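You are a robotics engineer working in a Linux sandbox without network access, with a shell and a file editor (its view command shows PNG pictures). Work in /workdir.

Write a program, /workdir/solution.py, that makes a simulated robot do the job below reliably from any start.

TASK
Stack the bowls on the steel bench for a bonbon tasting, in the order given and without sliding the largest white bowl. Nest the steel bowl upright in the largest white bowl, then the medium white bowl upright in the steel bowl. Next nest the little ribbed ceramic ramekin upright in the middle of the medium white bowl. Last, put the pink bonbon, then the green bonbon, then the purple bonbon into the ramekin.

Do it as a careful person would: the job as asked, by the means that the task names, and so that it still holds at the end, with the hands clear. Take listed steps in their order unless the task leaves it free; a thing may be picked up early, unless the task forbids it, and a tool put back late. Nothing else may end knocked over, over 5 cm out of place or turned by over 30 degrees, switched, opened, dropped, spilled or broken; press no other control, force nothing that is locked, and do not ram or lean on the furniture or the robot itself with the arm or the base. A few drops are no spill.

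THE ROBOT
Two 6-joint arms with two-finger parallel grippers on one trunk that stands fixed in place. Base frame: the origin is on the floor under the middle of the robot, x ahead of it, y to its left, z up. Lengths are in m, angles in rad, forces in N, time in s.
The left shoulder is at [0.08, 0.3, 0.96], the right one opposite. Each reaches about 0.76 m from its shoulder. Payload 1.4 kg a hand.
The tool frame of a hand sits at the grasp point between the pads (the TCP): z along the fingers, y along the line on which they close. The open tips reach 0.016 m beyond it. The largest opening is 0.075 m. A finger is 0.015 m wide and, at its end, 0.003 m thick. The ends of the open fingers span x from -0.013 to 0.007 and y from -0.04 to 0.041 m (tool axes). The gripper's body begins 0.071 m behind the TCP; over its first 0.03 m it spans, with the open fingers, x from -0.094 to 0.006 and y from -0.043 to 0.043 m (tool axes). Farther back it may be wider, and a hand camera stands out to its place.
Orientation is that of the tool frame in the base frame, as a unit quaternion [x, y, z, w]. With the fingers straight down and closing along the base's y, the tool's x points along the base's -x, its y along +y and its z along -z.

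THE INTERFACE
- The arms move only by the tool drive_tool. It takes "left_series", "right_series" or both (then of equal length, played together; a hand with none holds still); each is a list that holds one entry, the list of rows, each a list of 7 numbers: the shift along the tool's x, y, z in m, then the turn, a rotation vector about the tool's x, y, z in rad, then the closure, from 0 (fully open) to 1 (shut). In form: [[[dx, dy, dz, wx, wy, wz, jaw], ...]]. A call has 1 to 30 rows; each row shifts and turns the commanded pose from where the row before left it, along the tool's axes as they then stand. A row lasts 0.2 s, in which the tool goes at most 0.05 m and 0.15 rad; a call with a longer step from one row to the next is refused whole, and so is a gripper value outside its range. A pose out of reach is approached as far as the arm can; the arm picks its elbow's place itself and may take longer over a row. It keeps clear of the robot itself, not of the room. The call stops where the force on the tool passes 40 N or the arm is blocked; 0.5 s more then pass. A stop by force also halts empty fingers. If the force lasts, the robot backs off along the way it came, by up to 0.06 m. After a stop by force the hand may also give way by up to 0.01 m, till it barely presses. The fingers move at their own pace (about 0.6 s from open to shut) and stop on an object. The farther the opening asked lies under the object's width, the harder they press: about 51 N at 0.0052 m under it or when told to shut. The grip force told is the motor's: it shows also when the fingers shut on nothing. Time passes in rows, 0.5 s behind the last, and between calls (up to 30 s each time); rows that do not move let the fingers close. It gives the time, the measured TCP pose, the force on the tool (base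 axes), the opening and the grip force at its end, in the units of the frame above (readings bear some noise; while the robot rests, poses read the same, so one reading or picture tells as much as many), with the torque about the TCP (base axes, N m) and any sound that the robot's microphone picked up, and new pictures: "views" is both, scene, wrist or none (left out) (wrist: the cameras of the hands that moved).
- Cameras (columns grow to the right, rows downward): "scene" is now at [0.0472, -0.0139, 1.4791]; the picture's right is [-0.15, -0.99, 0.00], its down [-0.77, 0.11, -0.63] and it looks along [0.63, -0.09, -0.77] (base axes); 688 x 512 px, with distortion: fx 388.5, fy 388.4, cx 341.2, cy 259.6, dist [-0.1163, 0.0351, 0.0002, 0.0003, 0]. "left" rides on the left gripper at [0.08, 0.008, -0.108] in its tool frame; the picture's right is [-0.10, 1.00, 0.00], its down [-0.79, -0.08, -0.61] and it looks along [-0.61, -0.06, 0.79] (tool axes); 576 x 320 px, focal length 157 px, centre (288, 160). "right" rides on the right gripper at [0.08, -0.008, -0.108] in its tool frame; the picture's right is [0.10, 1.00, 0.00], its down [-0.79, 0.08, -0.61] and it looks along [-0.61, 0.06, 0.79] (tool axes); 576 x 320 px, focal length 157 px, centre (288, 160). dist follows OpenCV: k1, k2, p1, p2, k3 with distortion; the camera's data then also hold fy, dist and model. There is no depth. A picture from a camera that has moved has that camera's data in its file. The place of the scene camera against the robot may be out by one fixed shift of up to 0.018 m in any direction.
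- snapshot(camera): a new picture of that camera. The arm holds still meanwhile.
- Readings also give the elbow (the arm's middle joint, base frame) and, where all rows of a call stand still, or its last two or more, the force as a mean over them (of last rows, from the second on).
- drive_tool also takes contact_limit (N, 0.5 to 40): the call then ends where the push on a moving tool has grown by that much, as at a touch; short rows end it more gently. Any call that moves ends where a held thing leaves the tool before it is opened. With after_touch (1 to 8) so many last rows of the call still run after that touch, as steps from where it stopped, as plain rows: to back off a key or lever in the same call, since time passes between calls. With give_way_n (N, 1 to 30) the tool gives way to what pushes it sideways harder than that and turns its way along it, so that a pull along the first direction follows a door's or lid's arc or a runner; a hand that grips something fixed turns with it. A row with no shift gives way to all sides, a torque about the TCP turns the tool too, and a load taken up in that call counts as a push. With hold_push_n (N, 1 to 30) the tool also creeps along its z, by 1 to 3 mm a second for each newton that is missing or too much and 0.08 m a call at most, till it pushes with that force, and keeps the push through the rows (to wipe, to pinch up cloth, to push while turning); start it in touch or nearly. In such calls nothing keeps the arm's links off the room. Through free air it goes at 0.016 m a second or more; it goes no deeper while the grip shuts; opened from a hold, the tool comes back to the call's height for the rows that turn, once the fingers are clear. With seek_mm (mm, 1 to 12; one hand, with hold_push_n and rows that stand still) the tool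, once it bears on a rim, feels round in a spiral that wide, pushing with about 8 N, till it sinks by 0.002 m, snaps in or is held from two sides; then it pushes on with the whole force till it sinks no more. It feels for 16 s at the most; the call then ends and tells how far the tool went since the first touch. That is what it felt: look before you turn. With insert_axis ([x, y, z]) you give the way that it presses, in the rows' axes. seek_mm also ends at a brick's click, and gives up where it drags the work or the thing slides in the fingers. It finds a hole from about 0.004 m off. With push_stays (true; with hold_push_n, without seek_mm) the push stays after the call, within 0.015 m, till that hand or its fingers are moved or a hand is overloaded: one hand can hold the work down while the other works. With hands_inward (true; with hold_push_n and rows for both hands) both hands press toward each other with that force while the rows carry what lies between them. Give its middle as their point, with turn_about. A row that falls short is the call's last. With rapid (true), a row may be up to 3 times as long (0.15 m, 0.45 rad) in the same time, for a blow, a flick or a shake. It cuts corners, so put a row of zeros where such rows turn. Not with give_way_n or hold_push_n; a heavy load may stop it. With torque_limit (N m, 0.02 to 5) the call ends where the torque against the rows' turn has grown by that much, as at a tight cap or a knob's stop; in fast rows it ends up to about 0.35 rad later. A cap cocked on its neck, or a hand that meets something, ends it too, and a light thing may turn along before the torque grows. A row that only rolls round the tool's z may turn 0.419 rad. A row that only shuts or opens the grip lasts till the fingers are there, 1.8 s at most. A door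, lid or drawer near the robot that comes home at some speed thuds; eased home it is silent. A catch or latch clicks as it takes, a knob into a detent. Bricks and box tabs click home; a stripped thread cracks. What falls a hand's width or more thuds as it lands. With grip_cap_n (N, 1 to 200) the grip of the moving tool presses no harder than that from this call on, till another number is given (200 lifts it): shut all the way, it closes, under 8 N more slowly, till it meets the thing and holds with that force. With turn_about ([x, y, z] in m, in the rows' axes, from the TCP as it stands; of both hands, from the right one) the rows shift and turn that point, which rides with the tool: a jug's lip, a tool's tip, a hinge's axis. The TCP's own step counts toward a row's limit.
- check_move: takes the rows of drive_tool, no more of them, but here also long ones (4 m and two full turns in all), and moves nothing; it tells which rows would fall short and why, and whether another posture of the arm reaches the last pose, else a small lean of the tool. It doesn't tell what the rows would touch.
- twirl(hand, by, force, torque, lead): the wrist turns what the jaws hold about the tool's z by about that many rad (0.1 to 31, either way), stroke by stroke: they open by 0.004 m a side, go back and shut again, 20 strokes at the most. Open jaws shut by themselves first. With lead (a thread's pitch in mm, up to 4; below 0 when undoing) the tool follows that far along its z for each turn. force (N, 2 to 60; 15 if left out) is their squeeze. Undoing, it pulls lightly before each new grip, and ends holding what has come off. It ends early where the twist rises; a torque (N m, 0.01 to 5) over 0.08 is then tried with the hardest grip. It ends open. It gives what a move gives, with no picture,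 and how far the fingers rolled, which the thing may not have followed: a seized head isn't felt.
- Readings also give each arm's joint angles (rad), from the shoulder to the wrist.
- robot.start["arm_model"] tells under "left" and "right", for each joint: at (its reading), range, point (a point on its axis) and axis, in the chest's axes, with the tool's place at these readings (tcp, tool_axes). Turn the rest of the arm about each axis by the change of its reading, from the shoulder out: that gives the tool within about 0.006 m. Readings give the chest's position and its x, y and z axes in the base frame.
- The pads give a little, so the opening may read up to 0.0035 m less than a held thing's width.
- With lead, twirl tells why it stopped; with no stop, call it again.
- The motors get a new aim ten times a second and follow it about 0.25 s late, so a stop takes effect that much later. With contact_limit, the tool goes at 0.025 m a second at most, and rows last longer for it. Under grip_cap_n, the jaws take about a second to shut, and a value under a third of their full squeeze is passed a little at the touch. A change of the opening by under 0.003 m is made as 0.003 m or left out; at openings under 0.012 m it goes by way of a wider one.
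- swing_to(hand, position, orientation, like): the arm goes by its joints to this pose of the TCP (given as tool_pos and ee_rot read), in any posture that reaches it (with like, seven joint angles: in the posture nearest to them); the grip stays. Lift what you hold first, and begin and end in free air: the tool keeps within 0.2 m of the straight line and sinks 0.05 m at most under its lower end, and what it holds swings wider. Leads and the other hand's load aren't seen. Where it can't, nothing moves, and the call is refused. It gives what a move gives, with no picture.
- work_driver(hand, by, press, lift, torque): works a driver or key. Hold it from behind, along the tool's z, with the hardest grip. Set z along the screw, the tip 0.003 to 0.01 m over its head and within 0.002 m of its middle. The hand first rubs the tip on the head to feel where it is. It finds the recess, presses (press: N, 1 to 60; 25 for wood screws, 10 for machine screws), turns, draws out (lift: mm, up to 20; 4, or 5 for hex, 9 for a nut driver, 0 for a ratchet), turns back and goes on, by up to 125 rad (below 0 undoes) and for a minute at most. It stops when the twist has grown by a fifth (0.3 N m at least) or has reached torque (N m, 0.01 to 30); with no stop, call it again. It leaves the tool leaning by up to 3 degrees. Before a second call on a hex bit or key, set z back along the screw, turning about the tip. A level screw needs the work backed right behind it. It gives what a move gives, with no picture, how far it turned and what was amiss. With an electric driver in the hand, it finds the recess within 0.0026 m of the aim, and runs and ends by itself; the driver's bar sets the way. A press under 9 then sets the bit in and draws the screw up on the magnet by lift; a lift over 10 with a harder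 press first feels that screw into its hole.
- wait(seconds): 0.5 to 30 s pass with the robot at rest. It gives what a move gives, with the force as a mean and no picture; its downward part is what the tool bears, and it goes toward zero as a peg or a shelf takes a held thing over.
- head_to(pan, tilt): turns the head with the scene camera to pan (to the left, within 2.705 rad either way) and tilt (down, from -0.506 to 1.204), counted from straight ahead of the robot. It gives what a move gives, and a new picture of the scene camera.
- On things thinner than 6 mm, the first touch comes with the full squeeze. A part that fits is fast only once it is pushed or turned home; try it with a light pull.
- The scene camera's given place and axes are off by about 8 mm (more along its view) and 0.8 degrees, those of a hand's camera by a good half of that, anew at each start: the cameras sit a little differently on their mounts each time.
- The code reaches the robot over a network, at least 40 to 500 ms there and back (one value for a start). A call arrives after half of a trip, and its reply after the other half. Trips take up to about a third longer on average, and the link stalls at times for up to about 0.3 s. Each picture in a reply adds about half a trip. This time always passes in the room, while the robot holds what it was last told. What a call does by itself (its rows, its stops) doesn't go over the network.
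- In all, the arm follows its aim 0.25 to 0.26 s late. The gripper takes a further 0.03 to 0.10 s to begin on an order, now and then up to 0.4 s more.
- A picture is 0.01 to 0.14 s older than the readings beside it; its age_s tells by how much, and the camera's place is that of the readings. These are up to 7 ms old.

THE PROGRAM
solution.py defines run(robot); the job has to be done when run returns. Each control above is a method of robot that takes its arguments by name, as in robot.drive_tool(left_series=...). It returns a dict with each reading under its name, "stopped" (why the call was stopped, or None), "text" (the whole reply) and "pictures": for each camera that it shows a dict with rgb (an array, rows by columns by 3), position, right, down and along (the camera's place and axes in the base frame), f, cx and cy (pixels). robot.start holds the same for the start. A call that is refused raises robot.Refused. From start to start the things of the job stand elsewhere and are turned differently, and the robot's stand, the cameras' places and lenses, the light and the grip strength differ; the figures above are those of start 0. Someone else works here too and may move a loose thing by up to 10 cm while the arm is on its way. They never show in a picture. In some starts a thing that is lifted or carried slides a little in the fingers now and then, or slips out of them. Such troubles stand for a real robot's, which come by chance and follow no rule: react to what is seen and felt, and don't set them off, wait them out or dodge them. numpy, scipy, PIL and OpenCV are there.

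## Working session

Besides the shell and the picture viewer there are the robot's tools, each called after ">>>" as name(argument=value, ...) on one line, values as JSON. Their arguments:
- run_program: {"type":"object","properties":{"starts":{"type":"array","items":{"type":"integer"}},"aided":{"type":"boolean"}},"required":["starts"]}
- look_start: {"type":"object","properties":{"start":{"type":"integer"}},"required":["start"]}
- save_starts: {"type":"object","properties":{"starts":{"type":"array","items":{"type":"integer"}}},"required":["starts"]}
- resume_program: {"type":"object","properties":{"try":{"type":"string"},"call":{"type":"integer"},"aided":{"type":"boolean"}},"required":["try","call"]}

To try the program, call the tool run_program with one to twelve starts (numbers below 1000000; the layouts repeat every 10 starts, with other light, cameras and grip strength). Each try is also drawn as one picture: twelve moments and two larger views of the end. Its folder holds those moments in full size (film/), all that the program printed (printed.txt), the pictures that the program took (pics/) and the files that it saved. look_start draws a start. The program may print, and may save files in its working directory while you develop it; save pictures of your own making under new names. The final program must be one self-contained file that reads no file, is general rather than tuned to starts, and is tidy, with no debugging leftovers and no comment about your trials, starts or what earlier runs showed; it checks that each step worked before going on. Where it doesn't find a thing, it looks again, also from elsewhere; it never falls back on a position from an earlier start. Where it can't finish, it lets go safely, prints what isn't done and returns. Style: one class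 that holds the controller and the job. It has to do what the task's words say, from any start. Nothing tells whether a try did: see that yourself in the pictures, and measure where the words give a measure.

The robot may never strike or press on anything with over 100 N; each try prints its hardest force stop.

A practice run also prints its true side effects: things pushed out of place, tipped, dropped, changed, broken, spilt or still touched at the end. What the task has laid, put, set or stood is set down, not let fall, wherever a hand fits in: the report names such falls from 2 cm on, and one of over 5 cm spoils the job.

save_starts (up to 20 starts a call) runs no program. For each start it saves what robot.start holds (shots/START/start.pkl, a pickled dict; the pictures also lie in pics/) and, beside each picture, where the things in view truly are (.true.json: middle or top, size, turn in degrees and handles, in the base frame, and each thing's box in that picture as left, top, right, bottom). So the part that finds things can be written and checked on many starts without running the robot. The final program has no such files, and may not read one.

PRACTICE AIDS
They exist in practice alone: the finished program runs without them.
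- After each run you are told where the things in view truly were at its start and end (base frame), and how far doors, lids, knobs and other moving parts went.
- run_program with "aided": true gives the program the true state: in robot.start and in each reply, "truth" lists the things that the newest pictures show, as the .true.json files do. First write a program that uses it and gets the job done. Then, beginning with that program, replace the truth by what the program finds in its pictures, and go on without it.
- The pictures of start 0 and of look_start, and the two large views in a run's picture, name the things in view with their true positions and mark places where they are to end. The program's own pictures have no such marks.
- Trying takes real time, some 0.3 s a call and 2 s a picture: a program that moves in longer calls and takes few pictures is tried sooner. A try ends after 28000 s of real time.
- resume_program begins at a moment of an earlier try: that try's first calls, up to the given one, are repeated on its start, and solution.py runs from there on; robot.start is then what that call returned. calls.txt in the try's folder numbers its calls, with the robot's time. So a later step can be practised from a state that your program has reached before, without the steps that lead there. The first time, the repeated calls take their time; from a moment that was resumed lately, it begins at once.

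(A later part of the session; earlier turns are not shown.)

```bash
cd /workdir; ls; ls dev dev/src; ls runs | tail -5; wc -l solution.py; cat dev/build.sh
```

```text
dev
pics
runs
shots
solution.py
start0
dev:
an1.py
an2.py
bl.py
build.sh
capscan.py
carry.py
chk.py
cl.py
cl2.py
closings.pkl
col.py
crop.py
crop2.py
crop3.py
crop4.py
decoy.py
e1.py
e11.py
e12.py
e13.py
e14.py
e15.py
ed.py
fing.py
fric.py
ga.py
gf.py
gf2.py
grips.py
held.py
hf.py
ho.py
inhand.py
k.py
kin.py
lib.py
look.py
m2.py
mine.py
ov.py
pin.py
prof.py
prof2.py
prof3.py
prof4.py
res4.pkl
rim.py
rp.py
rp1.py
show.py
slog.py
src
src_v1
src_v2
src_v3
src_v4
src_v5
study.py
summ.py
t_plan.py
t_survey.py
vis.py
zoom.py
zr.py

dev/src:
a_head.py
b_see.py
c_act.py
d_dev.py
x_exp.py
x_exp10.py
x_exp2.py
x_exp3.py
x_exp4.py
x_exp5.py
x_exp6.py
x_exp7.py
x_exp8.py
x_exp9.py
033_start13
033_start14
033_start18
033_start26
033_start27
1482 solution.py
#!/bin/bash
cd /workdir/dev
if [ "$1" = clean ]; then cat src/a_head.py src/b_see.py src/c_act.py > ../solution.py; else cat src/a_head.py src/b_see.py src/c_act.py src/d_dev.py > ../solution.py; fi
python -m py_compile ../solution.py && wc -l ../solution.py; rm -rf ../__pycache__
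```

```bash
cd /workdir/dev; cat src/a_head.py
```

```text
"""Nests a steel bowl, a white bowl and a ramekin in a large bowl, then lays three bonbons in the ramekin.

One Kalman filter holds the places of the things together with the errors of the arms and cameras; each look fits the
things' outlines to the pictures. Grips are planned on a height map of the bench, and the soft joints are servoed to
their aims with their friction and load allowed for.
"""
from collections import Counter
from functools import partial
from types import SimpleNamespace

import cv2
import numpy as np
from scipy.ndimage import maximum_filter, maximum_filter1d
from scipy.spatial.transform import Rotation

X, Y, Z = np.eye(3)
ZERO = np.zeros(3)
MM = 0.001
BENCH = 0.9
MAP_SIZE = np.array([1200, 2200])
SIDE = {'left': 1, 'right': -1}
OTHER = {'left': 'right', 'right': 'left'}
TRIES = 12
AIMS = 0, 0.002, -0.002, 0.004, -0.004  # how far ahead a bonbon is aimed at after misses that did not move it
CLIMB = 1.5  # how steeply a load rises ahead of what is in its way
DETOUR = 4  # the cost of passing a thing on to the other hand
MARGINS = 0.003, 0.007  # the least and the wished gap between the hand and the things
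BOWL_REACH, BONBON_REACH = 0.77, 0.72  # how far from an arm's base these things can stand and still be taken

# The arm: link lengths, the TCP in the last joint's axes, and for each joint the range used, its dead band and how far
# it gives per N m. Near full stretch, STRETCH is a change of the joints that hardly moves the hand.
UPPER_ARM, FOREARM, WRIST, ELBOW_OFFSET = 0.264, 0.2523, 0.074, 0.24
TCP = np.array([0.044, 0, 0.1663])
LIMITS = np.array([[-2.4, 2.4], [-1.45, 1.98], [0.61, 2.95], [-1.46, 1.46], [0.12, 3.02], [-1.98, 1.98]])
DEAD_BAND = np.array([3, 12, 5, 4, 3.5, 2]) * 0.001
SOFTNESS = np.array([0.0125, 0.0125, 0.0125, 0.067, 0.067, 0.067])
STRETCH = np.array([0, 1, -2, 1, 0, 0])
MOST_BIAS = 0.06

# The hand, in tool axes: the lowest corner of a slanted finger and the edges that the hand's camera sees of one finger.
WIDEST, RELEASE = 0.075, 0.005
PAD_STIFFNESS, LIGHT_GRIP = 3500, 1.15
CORNER = np.array([0.005, 0, 0.0135])
FINGER_EDGES = (
    np.array([(6, 1.4, 10.3), (6.3, 6.1, -15.2), (5.8, 15.5, -36.1), (6.6, 21.2, -52.2)]) * MM,
    np.array([(-10.6, 0, 12.3), (-27.8, 0, -12.3), (-46.7, 0, -41.5)]) * MM,
)


def shape(profile, wall=0, floor=0, pinch=29, bite=0, play=0, hue=None, narrowest=0, aim=0, lean=90):
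    """A round thing, given in mm and degrees: its outer (radius, height) from the top down and the width at which the
    fingers take it. Of a bowl also its wall and floor, how deep it is taken and how far off the middle it may be
    nested. Of a bonbon its range of hues, the narrowest good grip, how far before its middle the fingers come down,
    and the lean beyond which they meet too little of its low flanks."""
    profile = np.array(profile) * MM
    gapes, weight = ((0.046, 0.037), 0.1) if hue else ((0.032, 0.018), 2.0)
    return SimpleNamespace(profile=profile, radius=profile[:, 0].max(), height=profile[0, 1], foot=profile[-1, 0],
                           wall=wall * MM, floor=floor * MM, pinch=pinch * MM, bite=bite * MM, play=play * MM, hue=hue,
                           narrowest=narrowest * MM, aim=aim * MM, lean=np.radians(lean), gapes=gapes, weight=weight)


LARGE, STEEL, MEDIUM, RAMEKIN = BOWLS = 'large white bowl', 'steel bowl', 'medium white bowl', 'ramekin'
PINK, GREEN, PURPLE = BONBONS = 'pink bonbon', 'green bonbon', 'purple bonbon'
SHAPES = {
    LARGE: shape([(99.6, 86), (95.3, 64.5), (89.5, 43), (84.6, 30.1), (73.5, 17.2), (60.7, 6.9), (52, 0)],
                 wall=3, floor=7),
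    STEEL: shape([(85, 75), (80.4, 57), (75.8, 38), (71.6, 26.6), (62.2, 15.2), (46.2, 6.1), (42, 0)],
                 wall=2, floor=6.5, pinch=4.5, bite=14, play=4.5),
    MEDIUM: shape([(74.8, 71.5), (71.9, 53.2), (67.5, 35.5), (63.6, 24.8), (54.6, 14.2), (40, 5.7), (37, 0)],
                  wall=3, floor=7.5, pinch=5, bite=13, play=3.5),
    RAMEKIN: shape([(45, 46), (44, 20), (43, 0)], wall=4, floor=8, pinch=8, bite=13, play=2.5),
    PINK: shape([(14, 15), (14.5, 14), (14.5, 0)], hue=(327, 371), narrowest=21.5, aim=2),
    GREEN: shape([(0.5, 24), (15.2, 6), (15.2, 0)], hue=(68, 132), narrowest=25.5, aim=3, lean=44),
    PURPLE: shape([(0.1, 19), (4.7, 18), (8.4, 15.6), (12.4, 10), (14.1, 5), (14.6, 0)],
                  hue=(260, 314), narrowest=25.5, aim=2.3, lean=30),
}
STRAY_HUE = 24, 56
STEPS = {STEEL: LARGE, MEDIUM: STEEL, RAMEKIN: MEDIUM, PINK: RAMEKIN, GREEN: RAMEKIN, PURPLE: RAMEKIN}


# Geometry. Poses are 4 x 4 matrices; these functions also take stacks of them.

def unit(v):
    return v / np.maximum(np.linalg.norm(v, axis=-1, keepdims=True), 1e-12)


def rigid(turn=ZERO, shift=ZERO):
    """The pose with this rotation vector and this origin."""
    turn, shift = np.broadcast_arrays(np.asarray(turn, float), np.asarray(shift, float))
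    pose = np.zeros(turn.shape[:-1] + (4, 4))
    pose[..., :3, :3] = Rotation.from_rotvec(turn.reshape(-1, 3).copy()).as_matrix().reshape(turn.shape + (3,))
    pose[..., :3, 3] = shift
    pose[..., 3, 3] = 1
    return pose


def along(axis, amount):
    return np.multiply.outer(amount, axis)


def from_axes(x, y, z, origin):
    pose = np.eye(4)
    pose[:3] = np.array([x, y, z, origin], float).T
    pose[:3, :3] = Rotation.from_matrix(pose[:3, :3]).as_matrix()
    return pose


def inverse(pose):
    result = np.swapaxes(pose, -1, -2).copy()
    result[..., :3, 3] = -(result[..., :3, :3] @ pose[..., :3, 3:])[..., 0]
    result[..., 3, :3] = 0
    return result


def apply(pose, points):
    return points @ np.swapaxes(pose[..., :3, :3], -1, -2) + pose[..., None, :3, 3]


def turned(pose, turn, pivot):
    """The pose after a turn about a point, both in base axes."""
    return rigid(turn, pivot) @ rigid(shift=-pivot) @ pose


def raised(pose, height):
    return rigid(shift=along(Z, height)) @ pose


def backed_off(pose, distance):
    """A hand's pose after drawing up and back within the plane between its fingers."""
    return pose @ rigid(shift=distance * unit(unit(pose[2, :3] * [1, 0, 1]) - 0.4 * Z))


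def difference(a, b):
    """The turn and the shift that lead from pose a to pose b, in a's axes."""
    step = inverse(a) @ b
    return Rotation.from_matrix(step[:3, :3]).as_rotvec(), step[:3, 3]


def between(a, b, step=0.025):
    """Poses along the straight way from a to b, without a."""
    turn, shift = difference(a, b)
    count = int(max(np.linalg.norm(shift) / step, np.linalg.norm(turn) / 0.14)) + 1
    part = np.arange(1, count + 1) / count
    return a @ rigid(along(turn, part), along(shift, part))


def ring(radius, height, angles):
    radius, height, angles = np.broadcast_arrays(radius, height, angles)
    return np.stack([radius * np.cos(angles), radius * np.sin(angles), height], -1)


def circle(count):
    return np.arange(count) * 2 * np.pi / count


def derivative(function, point):
    """A function's value and its slope along each of the point's entries."""
    values = function(point + np.vstack([np.zeros(len(point)), 1e-5 * np.eye(len(point))]))
    return values[0], np.moveaxis(values[1:] - values[0], 0, -1) / 1e-5


def cell(points):
    """The row and the column of the height map over these points."""
    index = np.clip(np.rint(points[..., :2] / MM).astype(int) + [0, MAP_SIZE[1] // 2], 0, MAP_SIZE - 1)
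    return index[..., 0], index[..., 1]


def clearing_rise(poses, points, relief):
    """How far each pose has to be raised for these points to clear the height map."""
    parts = (apply(part, points) for part in np.array_split(poses, len(poses) // 1000 + 1))
    return np.concatenate([(relief[cell(part)] - part[..., 2]).max(-1) for part in parts])


# The arm and the hand.

def arm_base(hand):
    return np.array([0.06, 0.3 * SIDE[hand], 0.96])


def span(hand, points):
    return np.linalg.norm(points[..., :2] - arm_base(hand)[:2], axis=-1)


def within_reach(points, reach):
    return (np.minimum(span('left', points), span('right', points)) < reach) & (points[..., 0] > 0.4)


def outward(hand, point):
    """The level direction from an arm's base to a point."""
    return unit((point - arm_base(hand)) * [1, 1, 0])


def heading(hand, point):
    return np.arctan2(*outward(hand, point)[1::-1])


def arm_frames(hand, q):
    """The frames of shoulder, elbow, wrist, last joint and TCP at these joint angles."""
    side = SIDE[hand]
    yaw, lift, bend, pitch, swivel, roll = np.moveaxis(q, -1, 0)
    shoulder = rigid(along(Z, -side * yaw), arm_base(hand)) @ rigid(along(Y, lift), 0.02 * X)
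    elbow = shoulder @ rigid(along(Y, bend - ELBOW_OFFSET), UPPER_ARM * Z)
    wrist = elbow @ rigid(along(Y, pitch + ELBOW_OFFSET), FOREARM * Z)
    last = wrist @ rigid(along(X, side * (np.pi / 2 - swivel)), WRIST * Z) @ rigid(along(Z, -side * roll))
    return shoulder, elbow, wrist, last, last @ rigid(shift=TCP)


def arm_joints(hand, pose):
    """The joint angles for a TCP pose; out of reach, the elbow's angle comes out below its range."""
    side, axes = SIDE[hand], pose[..., :3, :3]
    last = pose[..., :3, 3] - axes @ TCP - arm_base(hand)
    yaw = np.arctan2(last[..., 1], last[..., 0])
    cos, sin = np.cos(yaw)[..., None], np.sin(yaw)[..., None]
    ahead = cos * axes[..., 0, :] + sin * axes[..., 1, :]
    across = cos * axes[..., 1, :] - sin * axes[..., 0, :]
    lean = (np.arctan2(ahead[..., 2], axes[..., 2, 2]) + 1) % (2 * np.pi) - 1
    out = np.hypot(last[..., 0], last[..., 1]) - WRIST * np.sin(lean) - 0.02
    up = last[..., 2] - WRIST * np.cos(lean)
    stretch = (out ** 2 + up ** 2 - UPPER_ARM ** 2 - FOREARM ** 2) / (2 * UPPER_ARM * FOREARM)
    bend = np.where(stretch > 1, 1 - stretch, np.arccos(np.clip(stretch, -1, 1)))
    lift = np.arctan2(out, up) - np.arctan2(FOREARM * np.sin(bend), UPPER_ARM + FOREARM * np.cos(bend))
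    swivel = np.pi / 2 + side * np.arcsin(np.clip(across[..., 2], -1, 1))
    roll = -side * np.arctan2(across[..., 0], across[..., 1])
    return np.stack([-side * yaw, lift, bend + ELBOW_OFFSET, lean - lift - bend - ELBOW_OFFSET, swivel, roll], -1)


def pointing(position, yaw, pitch):
    """A TCP pose whose fingers lean out from straight down by pitch, toward this yaw, and close level."""
    return rigid(yaw * Z, position) @ rigid((np.pi - pitch) * Y)


def parking_pose(hand):
    return pointing([0.25, 0.55 * SIDE[hand], 1.1], SIDE[hand] * np.pi / 4, np.pi / 6)


def finger_points(opening):
    """Points on the faces of both fingers, closest together near the tips."""
    z = np.array([16, 12, 8, 4, 0, -4, -8, -12, -16, -21, -26, -31, -36, -42, -48, -55, -62, -71]) * MM
    thickness = np.interp(-z, np.array([-16, 15, 36, 52]) * MM, np.array([2.5, 6, 15.5, 21]) * MM)
    under = np.minimum(0.007, CORNER.sum() - z)
    upper = -np.interp(-z, np.array([-16, 10, 22, 34, 42, 50]) * MM, np.array([8, 27, 42, 60, 75, 94]) * MM)
    faces = (0, 0), (0, 0.5), (0, 1), (0.2, 1), (0.45, 1), (0.7, 1), (1, 1), (1, 0), (0.5, 0)
    one = np.vstack([np.c_[under + a * (upper - under), opening / 2 + b * thickness, z] for a, b in faces])
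    return np.vstack([one, one * [1, -1, 1]])


def camera_stalk(hand):
    """Points along the stalk of a hand's camera; the last is the middle of the camera's body."""
    return np.linspace([-0.015, 0, -0.125], [0.087, 0.009 * SIDE[hand], -0.117], 11)


def hand_points(hand, opening):
    """Points on the fingers, around the underside of the gripper's body and around its camera."""
    body = [(x, y, z) for x in (0.01, -0.04) for y in np.linspace(-0.05, 0.05, 7) for z in (-0.07, -0.087, -0.104)]
    stalk = camera_stalk(hand)[:, None] + ring(0.01, [0.008, -0.008] * 2, circle(4))
    ball = np.vstack([ring(np.cos(a), np.sin(a), circle(8)) for a in np.linspace(-1.2, 1.2, 5)])
    return np.vstack([finger_points(opening), body, camera_stalk(hand)[-1] + 0.023 * ball, stalk.reshape(-1, 3)])


# The things.

def skin(thing):
    """Points on a thing's outside."""
    radii, heights = thing.profile[::-1].T
    return np.vstack([ring(np.interp(height, heights, radii), height, circle(16 if thing.hue else 36))
                      for height in np.linspace(0, thing.height, 7)])


def grips_on(thing):
    """The hand's poses, in the thing's axes, for taking a bowl by the side of its rim or a bonbon by its flanks, and
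    their costs."""
    if thing.hue:
        down, corner, senses = -Z, 0.003 * Z - thing.aim * Y, (1,)
    else:
        (radius, height), (lower_radius, lower_height) = thing.profile[:2]
        down, senses = unit(np.array([lower_radius - radius, 0, lower_height - height])), (1, -1)
        corner = np.array([radius - thing.wall / 2, 0, height]) + thing.bite * down
    poses, costs = [], []
    for pitch in np.radians(np.arange(24 if thing.hue else 28, 65, 4)):
        cos, sin = np.cos(pitch), np.sin(pitch)
        overhang = thing.bite * sin / cos - min(thing.bite * cos / sin, 0.015 * cos)
        for sense in senses:
            x, z = sin * down - cos * sense * Y, cos * down + sin * sense * Y
            poses.append(from_axes(x, np.cross(z, x), z, corner + 0.4 * overhang * sense * Y) @ rigid(shift=-CORNER))
            costs.append((max(pitch - thing.lean, 0) / 0.09) ** 2)
    return np.array(poses), np.array(costs)


def outline(thing, eye, step):
    """Points and tangents of a thing's silhouette and a bowl's rim as seen from the eye, all in the thing's axes."""
    profile, facing = thing.profile, np.arctan2(eye[1], eye[0])
    slope = np.diff(profile[:, 0]) / np.diff(profile[:, 1])
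    grazing = np.arccos(np.clip((profile[:-1, 0] + slope * (eye[2] - profile[:-1, 1])) / np.hypot(*eye[:2]), -1, 1))
    curves = []
    if thing.wall:
        from_above = eye[2] > thing.height + 0.004
        angles = np.linspace(-1, 1, 61) * (np.pi if from_above else grazing[0])
        inner_edge = np.clip(2 * np.cos(angles) + 0.5, 0, 1) * from_above
        curves.append(ring(thing.radius - thing.wall * inner_edge, thing.height, facing + angles))
    corners = np.array([(angle, *profile[i + end]) for i, angle in enumerate(grazing) for end in (0, 1)])
    grazed = np.flatnonzero(np.sin(corners[:, 0]) > 1e-6)
    if len(grazed):
        corners = corners[max(grazed[0] - 1, 0):grazed[-1] + 2]
        place = np.linspace(0, len(corners) - 1, 8 * len(corners))
        angle, radius, height = (np.interp(place, np.arange(len(corners)), column) for column in corners.T)
        curves += [ring(radius, height, facing + sense * angle) for sense in (1, -1)]
    points, tangents = sample(curves, step)
    clear_of_shadow = points[:, 2] > 0.11 * thing.height
    return points[clear_of_shadow], tangents[clear_of_shadow]


def sample(curves, step):
    """Evenly spaced points on some polylines, and the tangents there."""
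    points, tangents = [np.zeros((0, 3))], [np.zeros((0, 3))]
    for curve in curves:
        length = np.r_[0, np.cumsum(np.linalg.norm(np.diff(curve, axis=0), axis=1))]
        place = np.arange(step / 2, length[-1], step)
        behind, here, ahead = (np.stack([np.interp(place + shift, length, column) for column in curve.T], -1)
                               for shift in (-MM, 0, MM))
        points.append(here)
        tangents.append(unit(ahead - behind))
    return np.vstack(points), np.vstack(tangents)


def behind_wall(thing, points, eye):
    """Which points a bowl hides from the eye, all in the bowl's axes."""
    sight = unit(eye - points)
    nearest = -((points - Z * thing.height / 2) * sight).sum(1)
    reach = np.maximum(nearest[:, None] + np.linspace(-1.15, 1.15, 40) * thing.radius, 0)
    ray = points[:, None] + np.minimum(reach, np.linalg.norm(eye - points, axis=1)[:, None])[..., None] * sight[:, None]
    wall = np.interp(ray[..., 2], thing.profile[::-1, 1], thing.profile[::-1, 0], left=0)
    inside = np.hypot(ray[..., 0], ray[..., 1]) < wall
    below_rim = ray[:, 1:, 2] + ray[:, :-1, 2] < 2 * thing.height + 0.002
    return ((inside[:, 1:] != inside[:, :-1]) & below_rim).any(1)


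def top_heights(thing, margin):
    """The height of a thing's upper surface at each mm from its axis, widened by the margin."""
    radius, (outer, height) = np.arange(0, thing.radius + margin + 2 * MM, MM), thing.profile.T
    if thing.hue:
        top = np.interp(radius, outer[:-1], height[:-1])
    else:
        top = np.maximum(np.interp(radius, outer[::-1] - thing.wall, height[::-1]), thing.floor)
    top[radius > thing.radius] = -1
    return maximum_filter1d(top, 2 * round(margin / MM) + 1)


# The pictures.

def make_view(camera, picture):
    """A picture with its lens, its gradients, its hues and the distance to the nearest edge of each direction."""
    rgb = picture['rgb'].astype(np.float32)
    soft = cv2.GaussianBlur(16 * np.sqrt(rgb + 8), (0, 0), 0.8)
    dx, dy = cv2.Sobel(soft, -1, 1, 0) / 8, cv2.Sobel(soft, -1, 0, 1) / 8
    xx, yy, xy = (dx * dx).mean(-1), (dy * dy).mean(-1), (dx * dy).mean(-1)
    strength, normal = np.sqrt(xx + yy), np.arctan2(2 * xy, xx - yy) / 2
    grain = max(np.percentile(strength, 30), 0.25)
    edges = cv2.Canny(*((40 * strength * part(normal)).astype(np.int16) for part in (np.cos, np.sin)),
                      80 * grain, 160 * grain, L2gradient=True) > 0
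    distance = [cv2.distanceTransform((~edges | (np.abs(np.sin(normal - angle)) > 0.34)).astype(np.uint8),
                                      cv2.DIST_L2, 3) for angle in circle(12) / 2]
    grey = rgb.mean(-1)
    light = (grey >= np.percentile(grey, 50)) & (rgb.max(-1) < 250)
    white = np.median(rgb[light] / grey[light][:, None], axis=0) if light.any() else np.ones(3, np.float32)
    hsv = cv2.cvtColor(cv2.GaussianBlur(rgb, (0, 0), 0.7) / white / 255, cv2.COLOR_RGB2HSV)
    patches = {name: blobs(hsv, *SHAPES[name].hue) for name in BONBONS}
    patches[PINK] = [blob for blob in patches[PINK] if blob.saturation < 0.5]
    return SimpleNamespace(
        camera=camera, size=np.array(rgb.shape[1::-1]), dx=dx, dy=dy, grain=grain, distance=np.array(distance),
        hsv=hsv, blobs=patches,
        focal=np.array([picture['f'], picture.get('fy', picture['f'])]),
        centre=np.array([picture['cx'], picture['cy']]), dist=np.array(picture.get('dist', np.zeros(5)), float))


def camera_pose(picture):
    return from_axes(picture['right'], picture['down'], picture['along'], picture['position'])


def to_pixels(view, points):
    flat = points[..., :2] / np.maximum(points[..., 2:], MM)
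    square = np.minimum(flat[..., :1] ** 2 + flat[..., 1:] ** 2, 3)
    return flat * (1 + view.dist[0] * square + view.dist[1] * square ** 2) * view.focal + view.centre


def to_ray(view, pixel):
    flat = cv2.undistortPoints(((pixel - view.centre) / view.focal).reshape(1, 1, 2), np.eye(3), view.dist)
    return np.r_[flat.ravel(), 1]


def edge_distance(view, pixels, normals):
    """How far each pixel lies from an edge with about this normal."""
    direction = np.rint(np.arctan2(normals[..., 1], normals[..., 0]) * 12 / np.pi).astype(int) % 12
    index = np.clip(np.rint(pixels).astype(int), 0, view.size - 1)
    return view.distance[direction, index[..., 1], index[..., 0]]


def nearest_edges(view, pixels, normals, reach):
    """For each pixel the offset along its normal to the best edge within reach, and that edge's clarity (0 to 1)."""
    offsets = np.arange(-reach, reach + 0.1, 0.5)
    line = (pixels[:, None] + offsets[:, None] * normals[:, None]).astype(np.float32)
    dx, dy = (cv2.remap(image, line[..., 0], line[..., 1], cv2.INTER_CUBIC) for image in (view.dx, view.dy))
    nx, ny = normals.T[:, :, None, None]
    across, lengthwise = (np.sqrt((part ** 2).mean(-1)) for part in (dx * nx + dy * ny, dx * ny - dy * nx))
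    before, here, after = across[:, :-2], across[:, 1:-1], across[:, 2:]
    clarity = np.maximum(across - 1.5 * lengthwise - view.grain, 0)[:, 1:-1] * (here >= np.maximum(before, after))
    best = np.arange(len(pixels)), np.argmax(np.sqrt(clarity) * np.exp(-(offsets[1:-1] / reach) ** 2 * 2), axis=1)
    fine = 0.25 * (before - after)[best] / np.minimum((before + after - 2 * here)[best], -1e-6)
    return offsets[1:-1][best[1]] + np.clip(fine, -0.5, 0.5), clarity[best] / (clarity[best] + 3 * view.grain)


def patch(pixels):
    """The middle and the area of the hull of some pixels."""
    moments = cv2.moments(cv2.convexHull(pixels.astype(np.float32)))
    if moments['m00'] < 1:
        return pixels.mean(0), 1.0
    return np.array([moments['m10'], moments['m01']]) / moments['m00'], moments['m00']


def blobs(hsv, low, high):
    """The patches with hues in this range, less their pale reflections, each with its middle, area and saturation."""
    hues, saturation, value = np.moveaxis(hsv, -1, 0)
    mask = ((hues - low) % 360 < high - low) & (saturation > 0.19) & (saturation * value > 0.018)
    mask = cv2.morphologyEx(mask.astype(np.uint8), cv2.MORPH_OPEN, np.ones((3, 3), np.uint8))
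    count, labels, boxes, _ = cv2.connectedComponentsWithStats(mask)
    found = []
    for label in range(1, count):
        left, top, width, height, size = boxes[label]
        if size >= 12:
            box = np.s_[top:top + height, left:left + width]
            own = labels[box] == label
            typical = np.median(saturation[box][own])
            middle, area = patch(np.argwhere(own & (saturation[box] > 0.78 * typical))[:, ::-1] + [left, top])
            found.append(SimpleNamespace(middle=middle, area=area + 2 * area ** 0.5, saturation=typical))
    return found
```

```bash
cd /workdir/dev; sed -n 1,420p src/c_act.py
```

```text
    def snapshot(self, camera):
        picture = self.robot.snapshot(camera=camera)['pictures'][camera]
        if camera in SIDE:
            return make_view(camera + ' camera', picture)
        self.frames[camera].before = camera_pose(picture)
        return make_view(camera, picture)

    def turn_head(self, pan):
        """Turns the head; most of the scene camera's error goes along with it."""
        if pan != self.head:
            self.head = pan
            self.robot.head_to(pan=pan, tilt=0.75)
            self.read(self.robot.wait(seconds=0.5))
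            self.doubt('scene', 0.002, 0.002)

    def scan(self, pan):
        self.turn_head(pan)
        view = self.snapshot('scene')
        self.find_missing([view], self.find_on_bench)
        self.find_strays(view)
        self.turn_head(0)

    def peer(self, hand, pose, find):
        """Searches from this pose of a hand, if the hands are empty."""
        if not any(map(self.held, SIDE)):
            self.travel(hand, pose)
            self.find_missing([self.snapshot('scene'), self.snapshot(hand)], find)
            self.park(hand)

    def survey(self):
        """Looks for all that is not known: straight ahead, down into the bowls with a hand rolled so that its camera
        sees steeply, with the head turned, and with each hand's camera along the bench."""
        self.scan(0)
        if self.missing(self.handled) and LARGE in self.frames:
            above = self.place_of(LARGE) + 0.19 * Z
            hand = min(SIDE, key=lambda hand: span(hand, above))
            pose = pointing(above - 0.02 * outward(hand, above), heading(hand, above), 0.6)
            self.peer(hand, pose @ rigid(SIDE[hand] * np.pi / 2 * Z), self.find_in_bowls)
        for pan in 0.4, -0.4:
            if self.missing():
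                self.scan(pan)
        for hand, side in SIDE.items():
            if self.missing():
                self.peer(hand, pointing([0.52, 0.3 * side, 1.1], -0.5 * side, 0.7), self.find_on_bench)
        for name in self.missing(self.laid) if RAMEKIN in self.frames else ():
            print(f'The {name} is not seen; it was let go in the {RAMEKIN} and shows nowhere else.')
            self.nest(name, RAMEKIN, -0.022 * X, 0.004)

    def look(self, hand, needed):
        """Updates all from the scene camera and this hand's camera, and checks that the needed thing is in its place.
        Another thing that is not seen on the bench is sought there, and else taken to be hidden."""
        views = [self.snapshot('scene'), self.snapshot(hand)]
        verdicts = self.update(views, [hand] * (not self.arms[hand].calibrated))
        if needed and (verdicts[needed].gone or not verdicts[needed].cameras and not any(map(self.held, SIDE))):
            self.forget(needed)
            raise RuntimeError(f'The {needed} is not seen where it was expected.')
        for name in self.contents(None):
            if verdicts[name].gone:
                frame, before = self.frames.pop(name), (self.state.copy(), self.covariance.copy())
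                self.find_on_bench(views[:1], name)
                if name not in self.frames:
                    self.frames[name], (self.state, self.covariance) = frame, before
        return verdicts

    # Moving.

    def joints_for(self, hand, poses):
        """The joint readings at which the hand truly has these poses."""
        error = self.state[self.slot[hand]]
        return arm_joints(hand, poses @ inverse(rigid(error[:3], error[3:]))) - self.state[self.slot[hand + ' joints']]

    def slack(self, hand, poses):
        """How far the joints stay from the ends of their ranges."""
        q = self.joints_for(hand, poses)
        return np.minimum(q - LIMITS[:, 0], LIMITS[:, 1] - q).min(-1)

    def in_hand(self, hand):
        """The pose of what a hand holds, in the hand's axes."""
        return inverse(self.pose(hand)) @ self.pose(self.held(hand))

    def leaned(self, hand, pose):
        """The pose, with the hand leaned out no more than it takes to reach it; what it holds keeps its place."""
        held = self.held(hand)
        pivot = pose @ self.in_hand(hand) @ rigid(shift=SHAPES[held].height / 2 * Z) if held else pose
        turns = along(np.cross(outward(hand, pose[:3, 3]), Z), np.radians(np.arange(0, 45, 0.5)))
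        options = turned(pose, turns, pivot[:3, 3])
        return options[np.argmax(np.minimum(self.slack(hand, options), 0))]

    def swing(self, hand, q):
        """Sends the arm to these joint angles outright, after which its commanded pose is known."""
        pose = self.arms[hand].command = arm_frames(hand, q)[-1]
        self.read(self.robot.swing_to(hand=hand, position=pose[:3, 3].tolist(), like=np.insert(q, 2, 0).tolist(),
                                      orientation=Rotation.from_matrix(pose[:3, :3]).as_quat().tolist()))

    def send(self, hand, poses, **options):
        """Leads the commanded pose through these poses, one row each."""
        arm, rows = self.arms[hand], []
        for pose in poses:
            for part in between(arm.command, pose, 0.045):
                turn, shift = difference(arm.command, part)
                rows.append([*shift.tolist(), *turn.tolist(), arm.closure])
                arm.command = part
        for first in range(0, len(rows), 30):
            reply = self.robot.drive_tool(views='none', **{hand + '_series': [rows[first:first + 30]]}, **options)
            self.read(reply)
            trouble = reply['stopped'] or next((key for key in reply if 'out of reach' in key), None)
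            if trouble:
                self.swing(hand, np.clip(arm.q + arm.bias, *LIMITS.T))
                raise RuntimeError(f'The {hand} arm stopped: {trouble}')

    def drive(self, hand, goals, pace):
        """Moves through these joint readings. The command leads each moving joint by its dead band, and every joint
        by its bias, which is learnt from where the joints come to rest."""
        arm = self.arms[hand]
        start, sense, commands = arm.q, np.zeros(6), []
        for goal in goals:
            turn, shift = difference(arm_frames(hand, start)[-1], arm_frames(hand, goal)[-1])
            length = max(np.linalg.norm(shift), np.linalg.norm(turn) / 4, np.abs(goal - start).max() / 6)
            sense = np.where(np.abs(goal - start) > 0.0015, np.sign(goal - start), sense)
            commands += list(np.linspace(start, goal, int(length / pace) + 2)[1:] + arm.bias + DEAD_BAND * sense)
            start = goal
        arm.parked = False
        self.send(hand, arm_frames(hand, np.array(commands + commands[-1:]))[-1])
        arm.bias = np.clip(arm.bias + 0.5 * (goals[-1] - arm.q), -MOST_BIAS, MOST_BIAS)

    def follow(self, hand, poses, pace, corrections):
        """Takes the hand through these true poses, then corrects what is left of the error. The shoulder has the
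        widest dead band, so the elbow and the wrist make up for its small errors."""
        arm = self.arms[hand]
        goals = [np.clip(self.joints_for(hand, self.leaned(hand, pose)), *LIMITS.T) for pose in poses]
        self.drive(hand, goals, pace)
        for _ in range(corrections):
            turn, shift = difference(*arm_frames(hand, np.array([arm.q, goals[-1]]))[-1])
            if np.linalg.norm(shift) < 0.0015 and np.linalg.norm(turn) < 0.018:
                break
            self.drive(hand, [goals[-1] + np.clip((arm.q - goals[-1])[1], -0.005, 0.005) * STRETCH], pace)

    def move(self, hand, pose, corrections, pace=0.01):
        self.follow(hand, between(self.pose(hand), pose), pace, corrections)

    def travel(self, hand, goal, come_down=True):
        """Goes up, across and down to the goal, clear of all that is or may be on the bench. An empty hand stays
        high; a load is carried low and rises only where something is in its way."""
        start, body, held = self.pose(hand), hand_points(hand, self.arms[hand].opening), self.held(hand)
        relief = np.maximum(self.relief(0.012), BENCH + max([0] + [SHAPES[name].height for name in self.missing()]))
        path = np.array([start, *between(start, goal, 0.02)])
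        if held:
            body = np.vstack([body, apply(self.in_hand(hand), skin(SHAPES[held]))])
        else:
            path[:, 2, 3] = path[:, 2, 3].max()
        apart = np.linalg.norm(path[:, None, :2, 3] - path[:, :2, 3], axis=-1)
        for _ in range(3):
            rise = clearing_rise(np.array([self.leaned(hand, pose) for pose in path]), body, relief) + 0.013
            path[:, 2, 3] += np.maximum((rise - (CLIMB if held else 0) * apart).max(1), 0)
        down = between(path[-1], goal) if come_down else []
        self.follow(hand, [*between(start, path[0]), *path[1:], *down], 0.025, 0)

    def set_jaws(self, hand, opening, **options):
        arm = self.arms[hand]
        arm.closure = float(np.clip(1 - opening / WIDEST, 0, 1))
        reply = self.robot.drive_tool(views='none', **{hand + '_series': [[[0] * 6 + [arm.closure]]]}, **options)
        self.read(reply)
        if reply['stopped']:
            arm.command = arm_frames(hand, arm.q)[-1]

    def ease(self, hand, bias):
        """Lets the arm rest where it is, without pressing."""
        arm = self.arms[hand]
        arm.bias = bias
        self.send(hand, [arm_frames(hand, arm.q + bias)[-1]] * 2)

    def touch_down(self, hand, pose):
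        """Lowers the fingertips on to the bench at this pose and leaves them pressing lightly, straight down."""
        arm = self.arms[hand]
        self.move(hand, raised(pose, 0.006), 2)
        bias = arm.bias
        self.move(hand, raised(pose, -0.005), 0)
        self.ease(hand, bias - self.sag(hand, CORNER, 1.3))
        arm.bias = bias

    def let_go(self, hand, opening):
        """Opens the fingers. With half the bias for the load, the joints' friction holds the hand still both before
        and after."""
        self.ease(hand, self.arms[hand].bias / 2)
        self.set_jaws(hand, opening)
        self.arms[hand].bias = np.zeros(6)

    def park(self, hand):
        if not self.arms[hand].parked:
            self.travel(hand, parking_pose(hand))
            self.arms[hand].parked = True

    def clear_view(self):
        """Brings both hands from in front of the bench to the sides."""
        up = [[0, 0, -0.04, 0, 0, 0, 0]] * 2
        self.read(self.robot.drive_tool(left_series=[up], right_series=[up], views='none'))
        for hand, arm in self.arms.items():
            self.swing(hand, arm_joints(hand, parking_pose(hand)))
            arm.parked = True

    def calibrate(self, hand):
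        """Finds where a hand and its camera truly are by a look at the bowls and at its own fingers."""
        self.park(OTHER[hand])
        self.set_jaws(hand, WIDEST)
        for distance, height in (0.2, 0.18), (0.26, 0.16), (0.15, 0.21):
            foot = self.place_of(LARGE)
            self.travel(hand, pointing(foot - distance * outward(hand, foot) + height * Z, heading(hand, foot), 0.6))
            if hand + ' camera' in self.look(hand, LARGE)[LARGE].cameras:
                self.arms[hand].calibrated = True
                return
        raise RuntimeError(f"The {hand} hand's camera does not find the {LARGE}.")

    # Planning.

    def relief(self, margin):
        """A height map of the bench in cells of a mm, with all things that are in no hand widened by the margin."""
        heights = np.zeros(MAP_SIZE, np.float32)
        things = [(SHAPES[name], self.pose(name)) for name in self.known() if not self.carried(name)]
        for thing, pose in things + [(SHAPES[PINK], rigid(shift=place)) for place in self.strays]:
            top = top_heights(thing, margin)
            dx, dy = np.mgrid[-len(top):len(top) + 1, -len(top):len(top) + 1]
            own = top[np.minimum(np.rint(np.hypot(dx, dy)).astype(int), len(top) - 1)]
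            own += pose[2, 3] - BENCH + (pose[2, 0] * dx + pose[2, 1] * dy) * MM
            row, column = cell(apply(pose, Z[None] * thing.height)[0])
            cells = np.clip(row + dx, 0, MAP_SIZE[0] - 1), np.clip(column + dy, 0, MAP_SIZE[1] - 1)
            heights[cells] = np.maximum(heights[cells], own)
        return heights + BENCH

    def strain(self, hand, poses):
        """A cost for poses near the arm's limits or with the wrist in the scene camera's way."""
        slack = self.slack(hand, poses)
        eye, tips, wrist = self.place_of('scene'), poses[..., :3, 3], apply(poses, -TCP[None])[..., 0, :]
        aside = np.linalg.norm(np.cross(wrist - eye, unit(tips - eye)), axis=-1)
        return np.where(slack > 0, 0.15 / (np.abs(slack) + 0.1), np.inf) + np.maximum(1 - aside / 0.12, 0)

    def rate_takes(self, hand, pose, grips, gape):
        """For each grip its best heading on the thing at this pose: the costs and the grips so turned."""
        options = rigid(along(Z, circle(72))) @ grips[:, None]
        poses = pose @ options
        cost = self.strain(hand, poses)
        able, body = np.isfinite(cost), hand_points(hand, gape)
        tight, loose = (np.maximum(clearing_rise(poses[able], body, self.relief(margin)), 0) for margin in MARGINS)
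        cost[able] += np.where(tight > 0.004, np.inf, tight / MM) + np.minimum(loose / 0.01, 3)
        best = np.arange(len(grips)), cost.argmin(1)
        return cost[best], options[best]

    def slots(self, name, target):
        """Offsets from the seat at which a thing may be set down, with their costs. A bowl may go a little aside to
        leave the outer finger more room. The bonbons lie side by side, the first two at the ramekin's far side."""
        if not isinstance(target, str):
            return ZERO[None], np.zeros(1)
        if name in BOWLS:
            return np.vstack([ZERO, ring(SHAPES[name].play, 0, circle(8))]), np.r_[0, [0.5] * 8]
        seat, offsets = self.seat(target), np.mgrid[-7:8, -7:8, :1].reshape(3, -1).T * 0.003
        offsets = offsets[np.linalg.norm(offsets, axis=1) < 0.023]
        cost = np.zeros(len(offsets))
        for other in set(self.contents(target)) - {name}:
            cost += np.maximum(0.034 - np.linalg.norm((seat + offsets - self.place_of(other))[:, :2], axis=1), 0) / 0.0015
        if name != BONBONS[-1]:
            away = outward(min(SIDE, key=lambda hand: span(hand, seat)), seat)
            cost += np.hypot(offsets @ away - 0.015, np.abs(offsets @ np.cross(Z, away)) - 0.017) / 0.002
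        best = np.argsort(cost)[:30]
        return offsets[best], cost[best] - cost.min()

    def rate_lays(self, hand, name, target, grips):
        """For each grip the best way to set the thing down: the costs and its poses at release, seen from the seat."""
        thing, seat = SHAPES[name], self.seat(target)
        offsets, offset_cost = self.slots(name, target)
        tilts = np.radians([-16, -8, 0, 3, 6, 10, 16, 24] if name in BOWLS else [-10, 0, 7, 14, 21, 28, 35, 42])
        drop = thing.foot * np.abs(np.sin(tilts))
        releases = rigid(along(np.cross(outward(hand, seat), Z), tilts), offsets[:, None] + along(Z, drop))
        releases = releases[:, :, None] @ rigid(along(Z, circle(60)))
        base_cost = offset_cost[:, None, None] + np.abs(tilts[:, None]) * (12 if name in BOWLS else 4)
        base_cost, drop = (np.broadcast_to(part, releases.shape[:3]).ravel() for part in (base_cost, drop[:, None]))
        releases = releases.reshape(-1, 4, 4)
        tight, loose = (self.relief(margin) for margin in MARGINS)
        costs, best = np.full(len(grips), np.inf), np.zeros_like(grips)
        for i, grip in enumerate(grips):
            body = hand_points(hand, thing.pinch + RELEASE)
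            if name in BONBONS:
                body = np.vstack([body, apply(inverse(grip), skin(thing) * [0.8, 0.8, 1])])
            poses = rigid(shift=seat) @ releases @ grip
            able = np.flatnonzero(self.slack(hand, poses) > 0)
            if len(able):
                rise = np.maximum(clearing_rise(poses[able], body, tight), 0)
                poses = raised(poses[able], rise)
                fall = rise + drop[able]
                cost = base_cost[able] + (fall / 0.008) ** 2 + (np.maximum(fall - 0.018, 0) / 0.005) ** 2
                cost += self.strain(hand, poses)
                cost += np.clip(clearing_rise(poses, body, loose) / 0.008, 0, 2)
                cost[fall > (0.02 if name in BOWLS and isinstance(target, str) else 0.04)] = np.inf
                choice = cost.argmin()
                costs[i], best[i] = cost[choice], raised(releases[able[choice]], rise[choice])
        return costs, best

    def free_spot(self, name, hands):
        """A free place on the bench, among the places where things have stood, that these hands reach best."""
        grid = np.stack(np.meshgrid(np.arange(0.4, 0.8, 0.01), np.arange(-0.6, 0.6, 0.01), [BENCH]), -1).reshape(-1, 3)
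        bench = cv2.convexHull(np.array(self.footprints, np.float32)[:, :2].copy())
        room = np.array([cv2.pointPolygonTest(bench, tuple(point[:2]), True) for point in grid]) - SHAPES[name].foot
        gap = self.gap_around(grid, name)
        for place in self.strays:
            gap = np.minimum(gap, np.linalg.norm(grid - place, axis=1) - SHAPES[name].radius - 0.015)
        cost = np.maximum(np.max([span(hand, grid) for hand in hands], axis=0), 0.56)
        cost += 2 * np.maximum(0.045 - gap, 0) + np.maximum(0.03 - room, 0) / 2
        cost += 100 * (np.maximum(0.012 - gap, 0) + np.maximum(0.005 - room, 0))
        return grid[cost.argmin()]

    def plan(self, name):
        """The hand, the grip, the opening and the goal for the next move of a thing. Where the hand that can take it
        reaches the target badly, the goal is a spot on the bench from which the other hand takes it on."""
        thing, target, spot = SHAPES[name], STEPS[name], self.free_spot(name, SIDE)
        grips, lean = grips_on(thing)
        direct = {hand: lean + self.rate_lays(hand, name, target, grips)[0] for hand in SIDE}
        ways = [(direct[hand], hand, target) for hand in SIDE]
        for hand in SIDE if name not in self.passed_on and self.gap_around(spot, name) > 0.01 else ():
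            onward = self.rate_takes(OTHER[hand], rigid(shift=spot), grips, thing.gapes[0])[0] + direct[OTHER[hand]]
            ways.append((lean + self.rate_lays(hand, name, spot, grips)[0] + onward.min() + DETOUR, hand, spot))
        plans = []
        for extra, gape in zip((0, 3), thing.gapes):
            takes = {hand: self.rate_takes(hand, self.pose(name), grips, gape) for hand in SIDE}
            for cost, hand, goal in ways:
                cost = cost + takes[hand][0] + extra
                plans.append((cost.min(), hand, takes[hand][1][cost.argmin()], gape, goal))
        cost, *best = min(plans, key=lambda plan: plan[0])
        if not np.isfinite(cost):
            self.forget(name)
            raise RuntimeError(f'No grip reaches the {name}.')
        return best

    # The job.

    def holds(self, hand):
        """Whether the fingers press on something other than each other; a faint reading is taken again."""
        arm = self.arms[hand]
        for _ in range(4):
            if arm.squeeze >= 0.4:
                return arm.opening > 0.0011
            self.read(self.robot.wait(seconds=0.5))
        return False

    def check_grip(self, hand):
        if not self.holds(hand):
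            raise RuntimeError(f'The {hand} hand does not hold the {self.held(hand)}.')

    def sag(self, hand, point, weight):
        """The bias of the joints that bears this weight at a point in the hand's axes."""
        slope = derivative(lambda q: apply(arm_frames(hand, q)[-1], point[None])[..., 0, 2], self.arms[hand].q)[1]
        return SOFTNESS * slope * weight

    def close_in(self, hand, name, grip):
        """Brings the open fingers around a thing, looking again on the way. A bonbon between the fingers lies in
        their shadow, so there it need not be seen."""
        self.travel(hand, backed_off(self.pose(name) @ grip, 0.07))
        self.look(hand, name)
        self.move(hand, backed_off(self.pose(name) @ grip, 0.03), 1, 0.015)
        self.look(hand, name)
        for _ in range(3):
            if name in BOWLS:
                self.move(hand, self.pose(name) @ grip, 3)
                self.look(hand, name)
            else:
                self.touch_down(hand, self.pose(name) @ grip)
                self.update([self.snapshot('scene'), self.snapshot(hand)])
            miss = self.place_of(hand) - (self.pose(name) @ grip)[:3, 3]
            if np.linalg.norm(miss * [1, 1, 1 if name in BOWLS else 0.4]) < 0.0025:
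                break
        if np.linalg.norm(miss) > 0.008:
            raise RuntimeError(f'The {hand} hand does not get down to the {name}.')

    def pinch(self, hand, narrowest):
        """Closes on a bonbon anew and a little farther each time, until a light grip lasts. At a touch the fingers may
        go 3 mm past their aim, so the aim stays close to the width last felt. Drag on the bench feels like a grip,
        but goes once the arm eases off."""
        arm, opening = self.arms[hand], 0.0315
        while opening > narrowest:
            self.set_jaws(hand, opening + 0.009, grip_cap_n=2)
            self.set_jaws(hand, opening)
            if arm.squeeze > LIGHT_GRIP or arm.opening > opening + 0.001:
                self.ease(hand, arm.bias)
                self.read(self.robot.wait(seconds=1))
                if arm.squeeze > LIGHT_GRIP and arm.opening < opening + 0.001:
                    return True
            opening = min(opening - 0.0003, arm.opening + arm.squeeze / PAD_STIFFNESS - 0.0005)
        return False

    def clamp(self, hand, width):
        """Shuts on a bowl's wall."""
        self.set_jaws(hand, 0)
        return self.holds(hand) and self.arms[hand].opening < width + 0.004

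    def aim_at(self, name):
        """How much farther ahead to take a bonbon after a miss: the fingers squeeze it out away from themselves."""
        if not self.misses[name]:
            return 0
        last = self.misses[name][-1]
        pushed = (self.place_of(name) - last.place) @ last.ahead
        if 0.0012 < abs(pushed) < 0.03:
            return np.clip(last.aim + 0.002 * np.sign(pushed), -0.006, 0.006)
        return AIMS[len(self.misses[name]) % len(AIMS)]

    def take(self, hand, name, grip, gape):
        """Picks a thing up, and checks that it has come along. After several misses a narrower grip on a bonbon will
        do, for it may lie on its side."""
        arm, thing, misses = self.arms[hand], SHAPES[name], self.misses[name]
        this = SimpleNamespace(place=self.place_of(name), ahead=unit(grip[:3, 2] * [1, 1, 0]), aim=self.aim_at(name))
        if name in BONBONS:
            grip = rigid(shift=this.aim * this.ahead) @ grip
        narrowest = max(thing.narrowest - 0.002 * max(len(misses) - 2, 0), 0.0145)
        self.set_jaws(hand, gape, grip_cap_n=200)
        self.close_in(hand, name, grip)
        misses.append(this)
        if not (self.clamp(hand, thing.pinch) if name in BOWLS else self.pinch(hand, narrowest)):
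            self.let_go(hand, gape)
            self.doubt(name, 0, np.array([0.008, 0.008, 0]))
            raise RuntimeError(f'The {hand} hand has no good grip on the {name}.')
        self.handled.add(name)
        self.laid.discard(name)
        aside = difference(self.pose(name) @ grip, self.pose(hand))[1] * Y
        self.attach(name, hand, np.eye(4), rigid(shift=aside) @ inverse(self.pose(hand)) @ self.pose(name))
```

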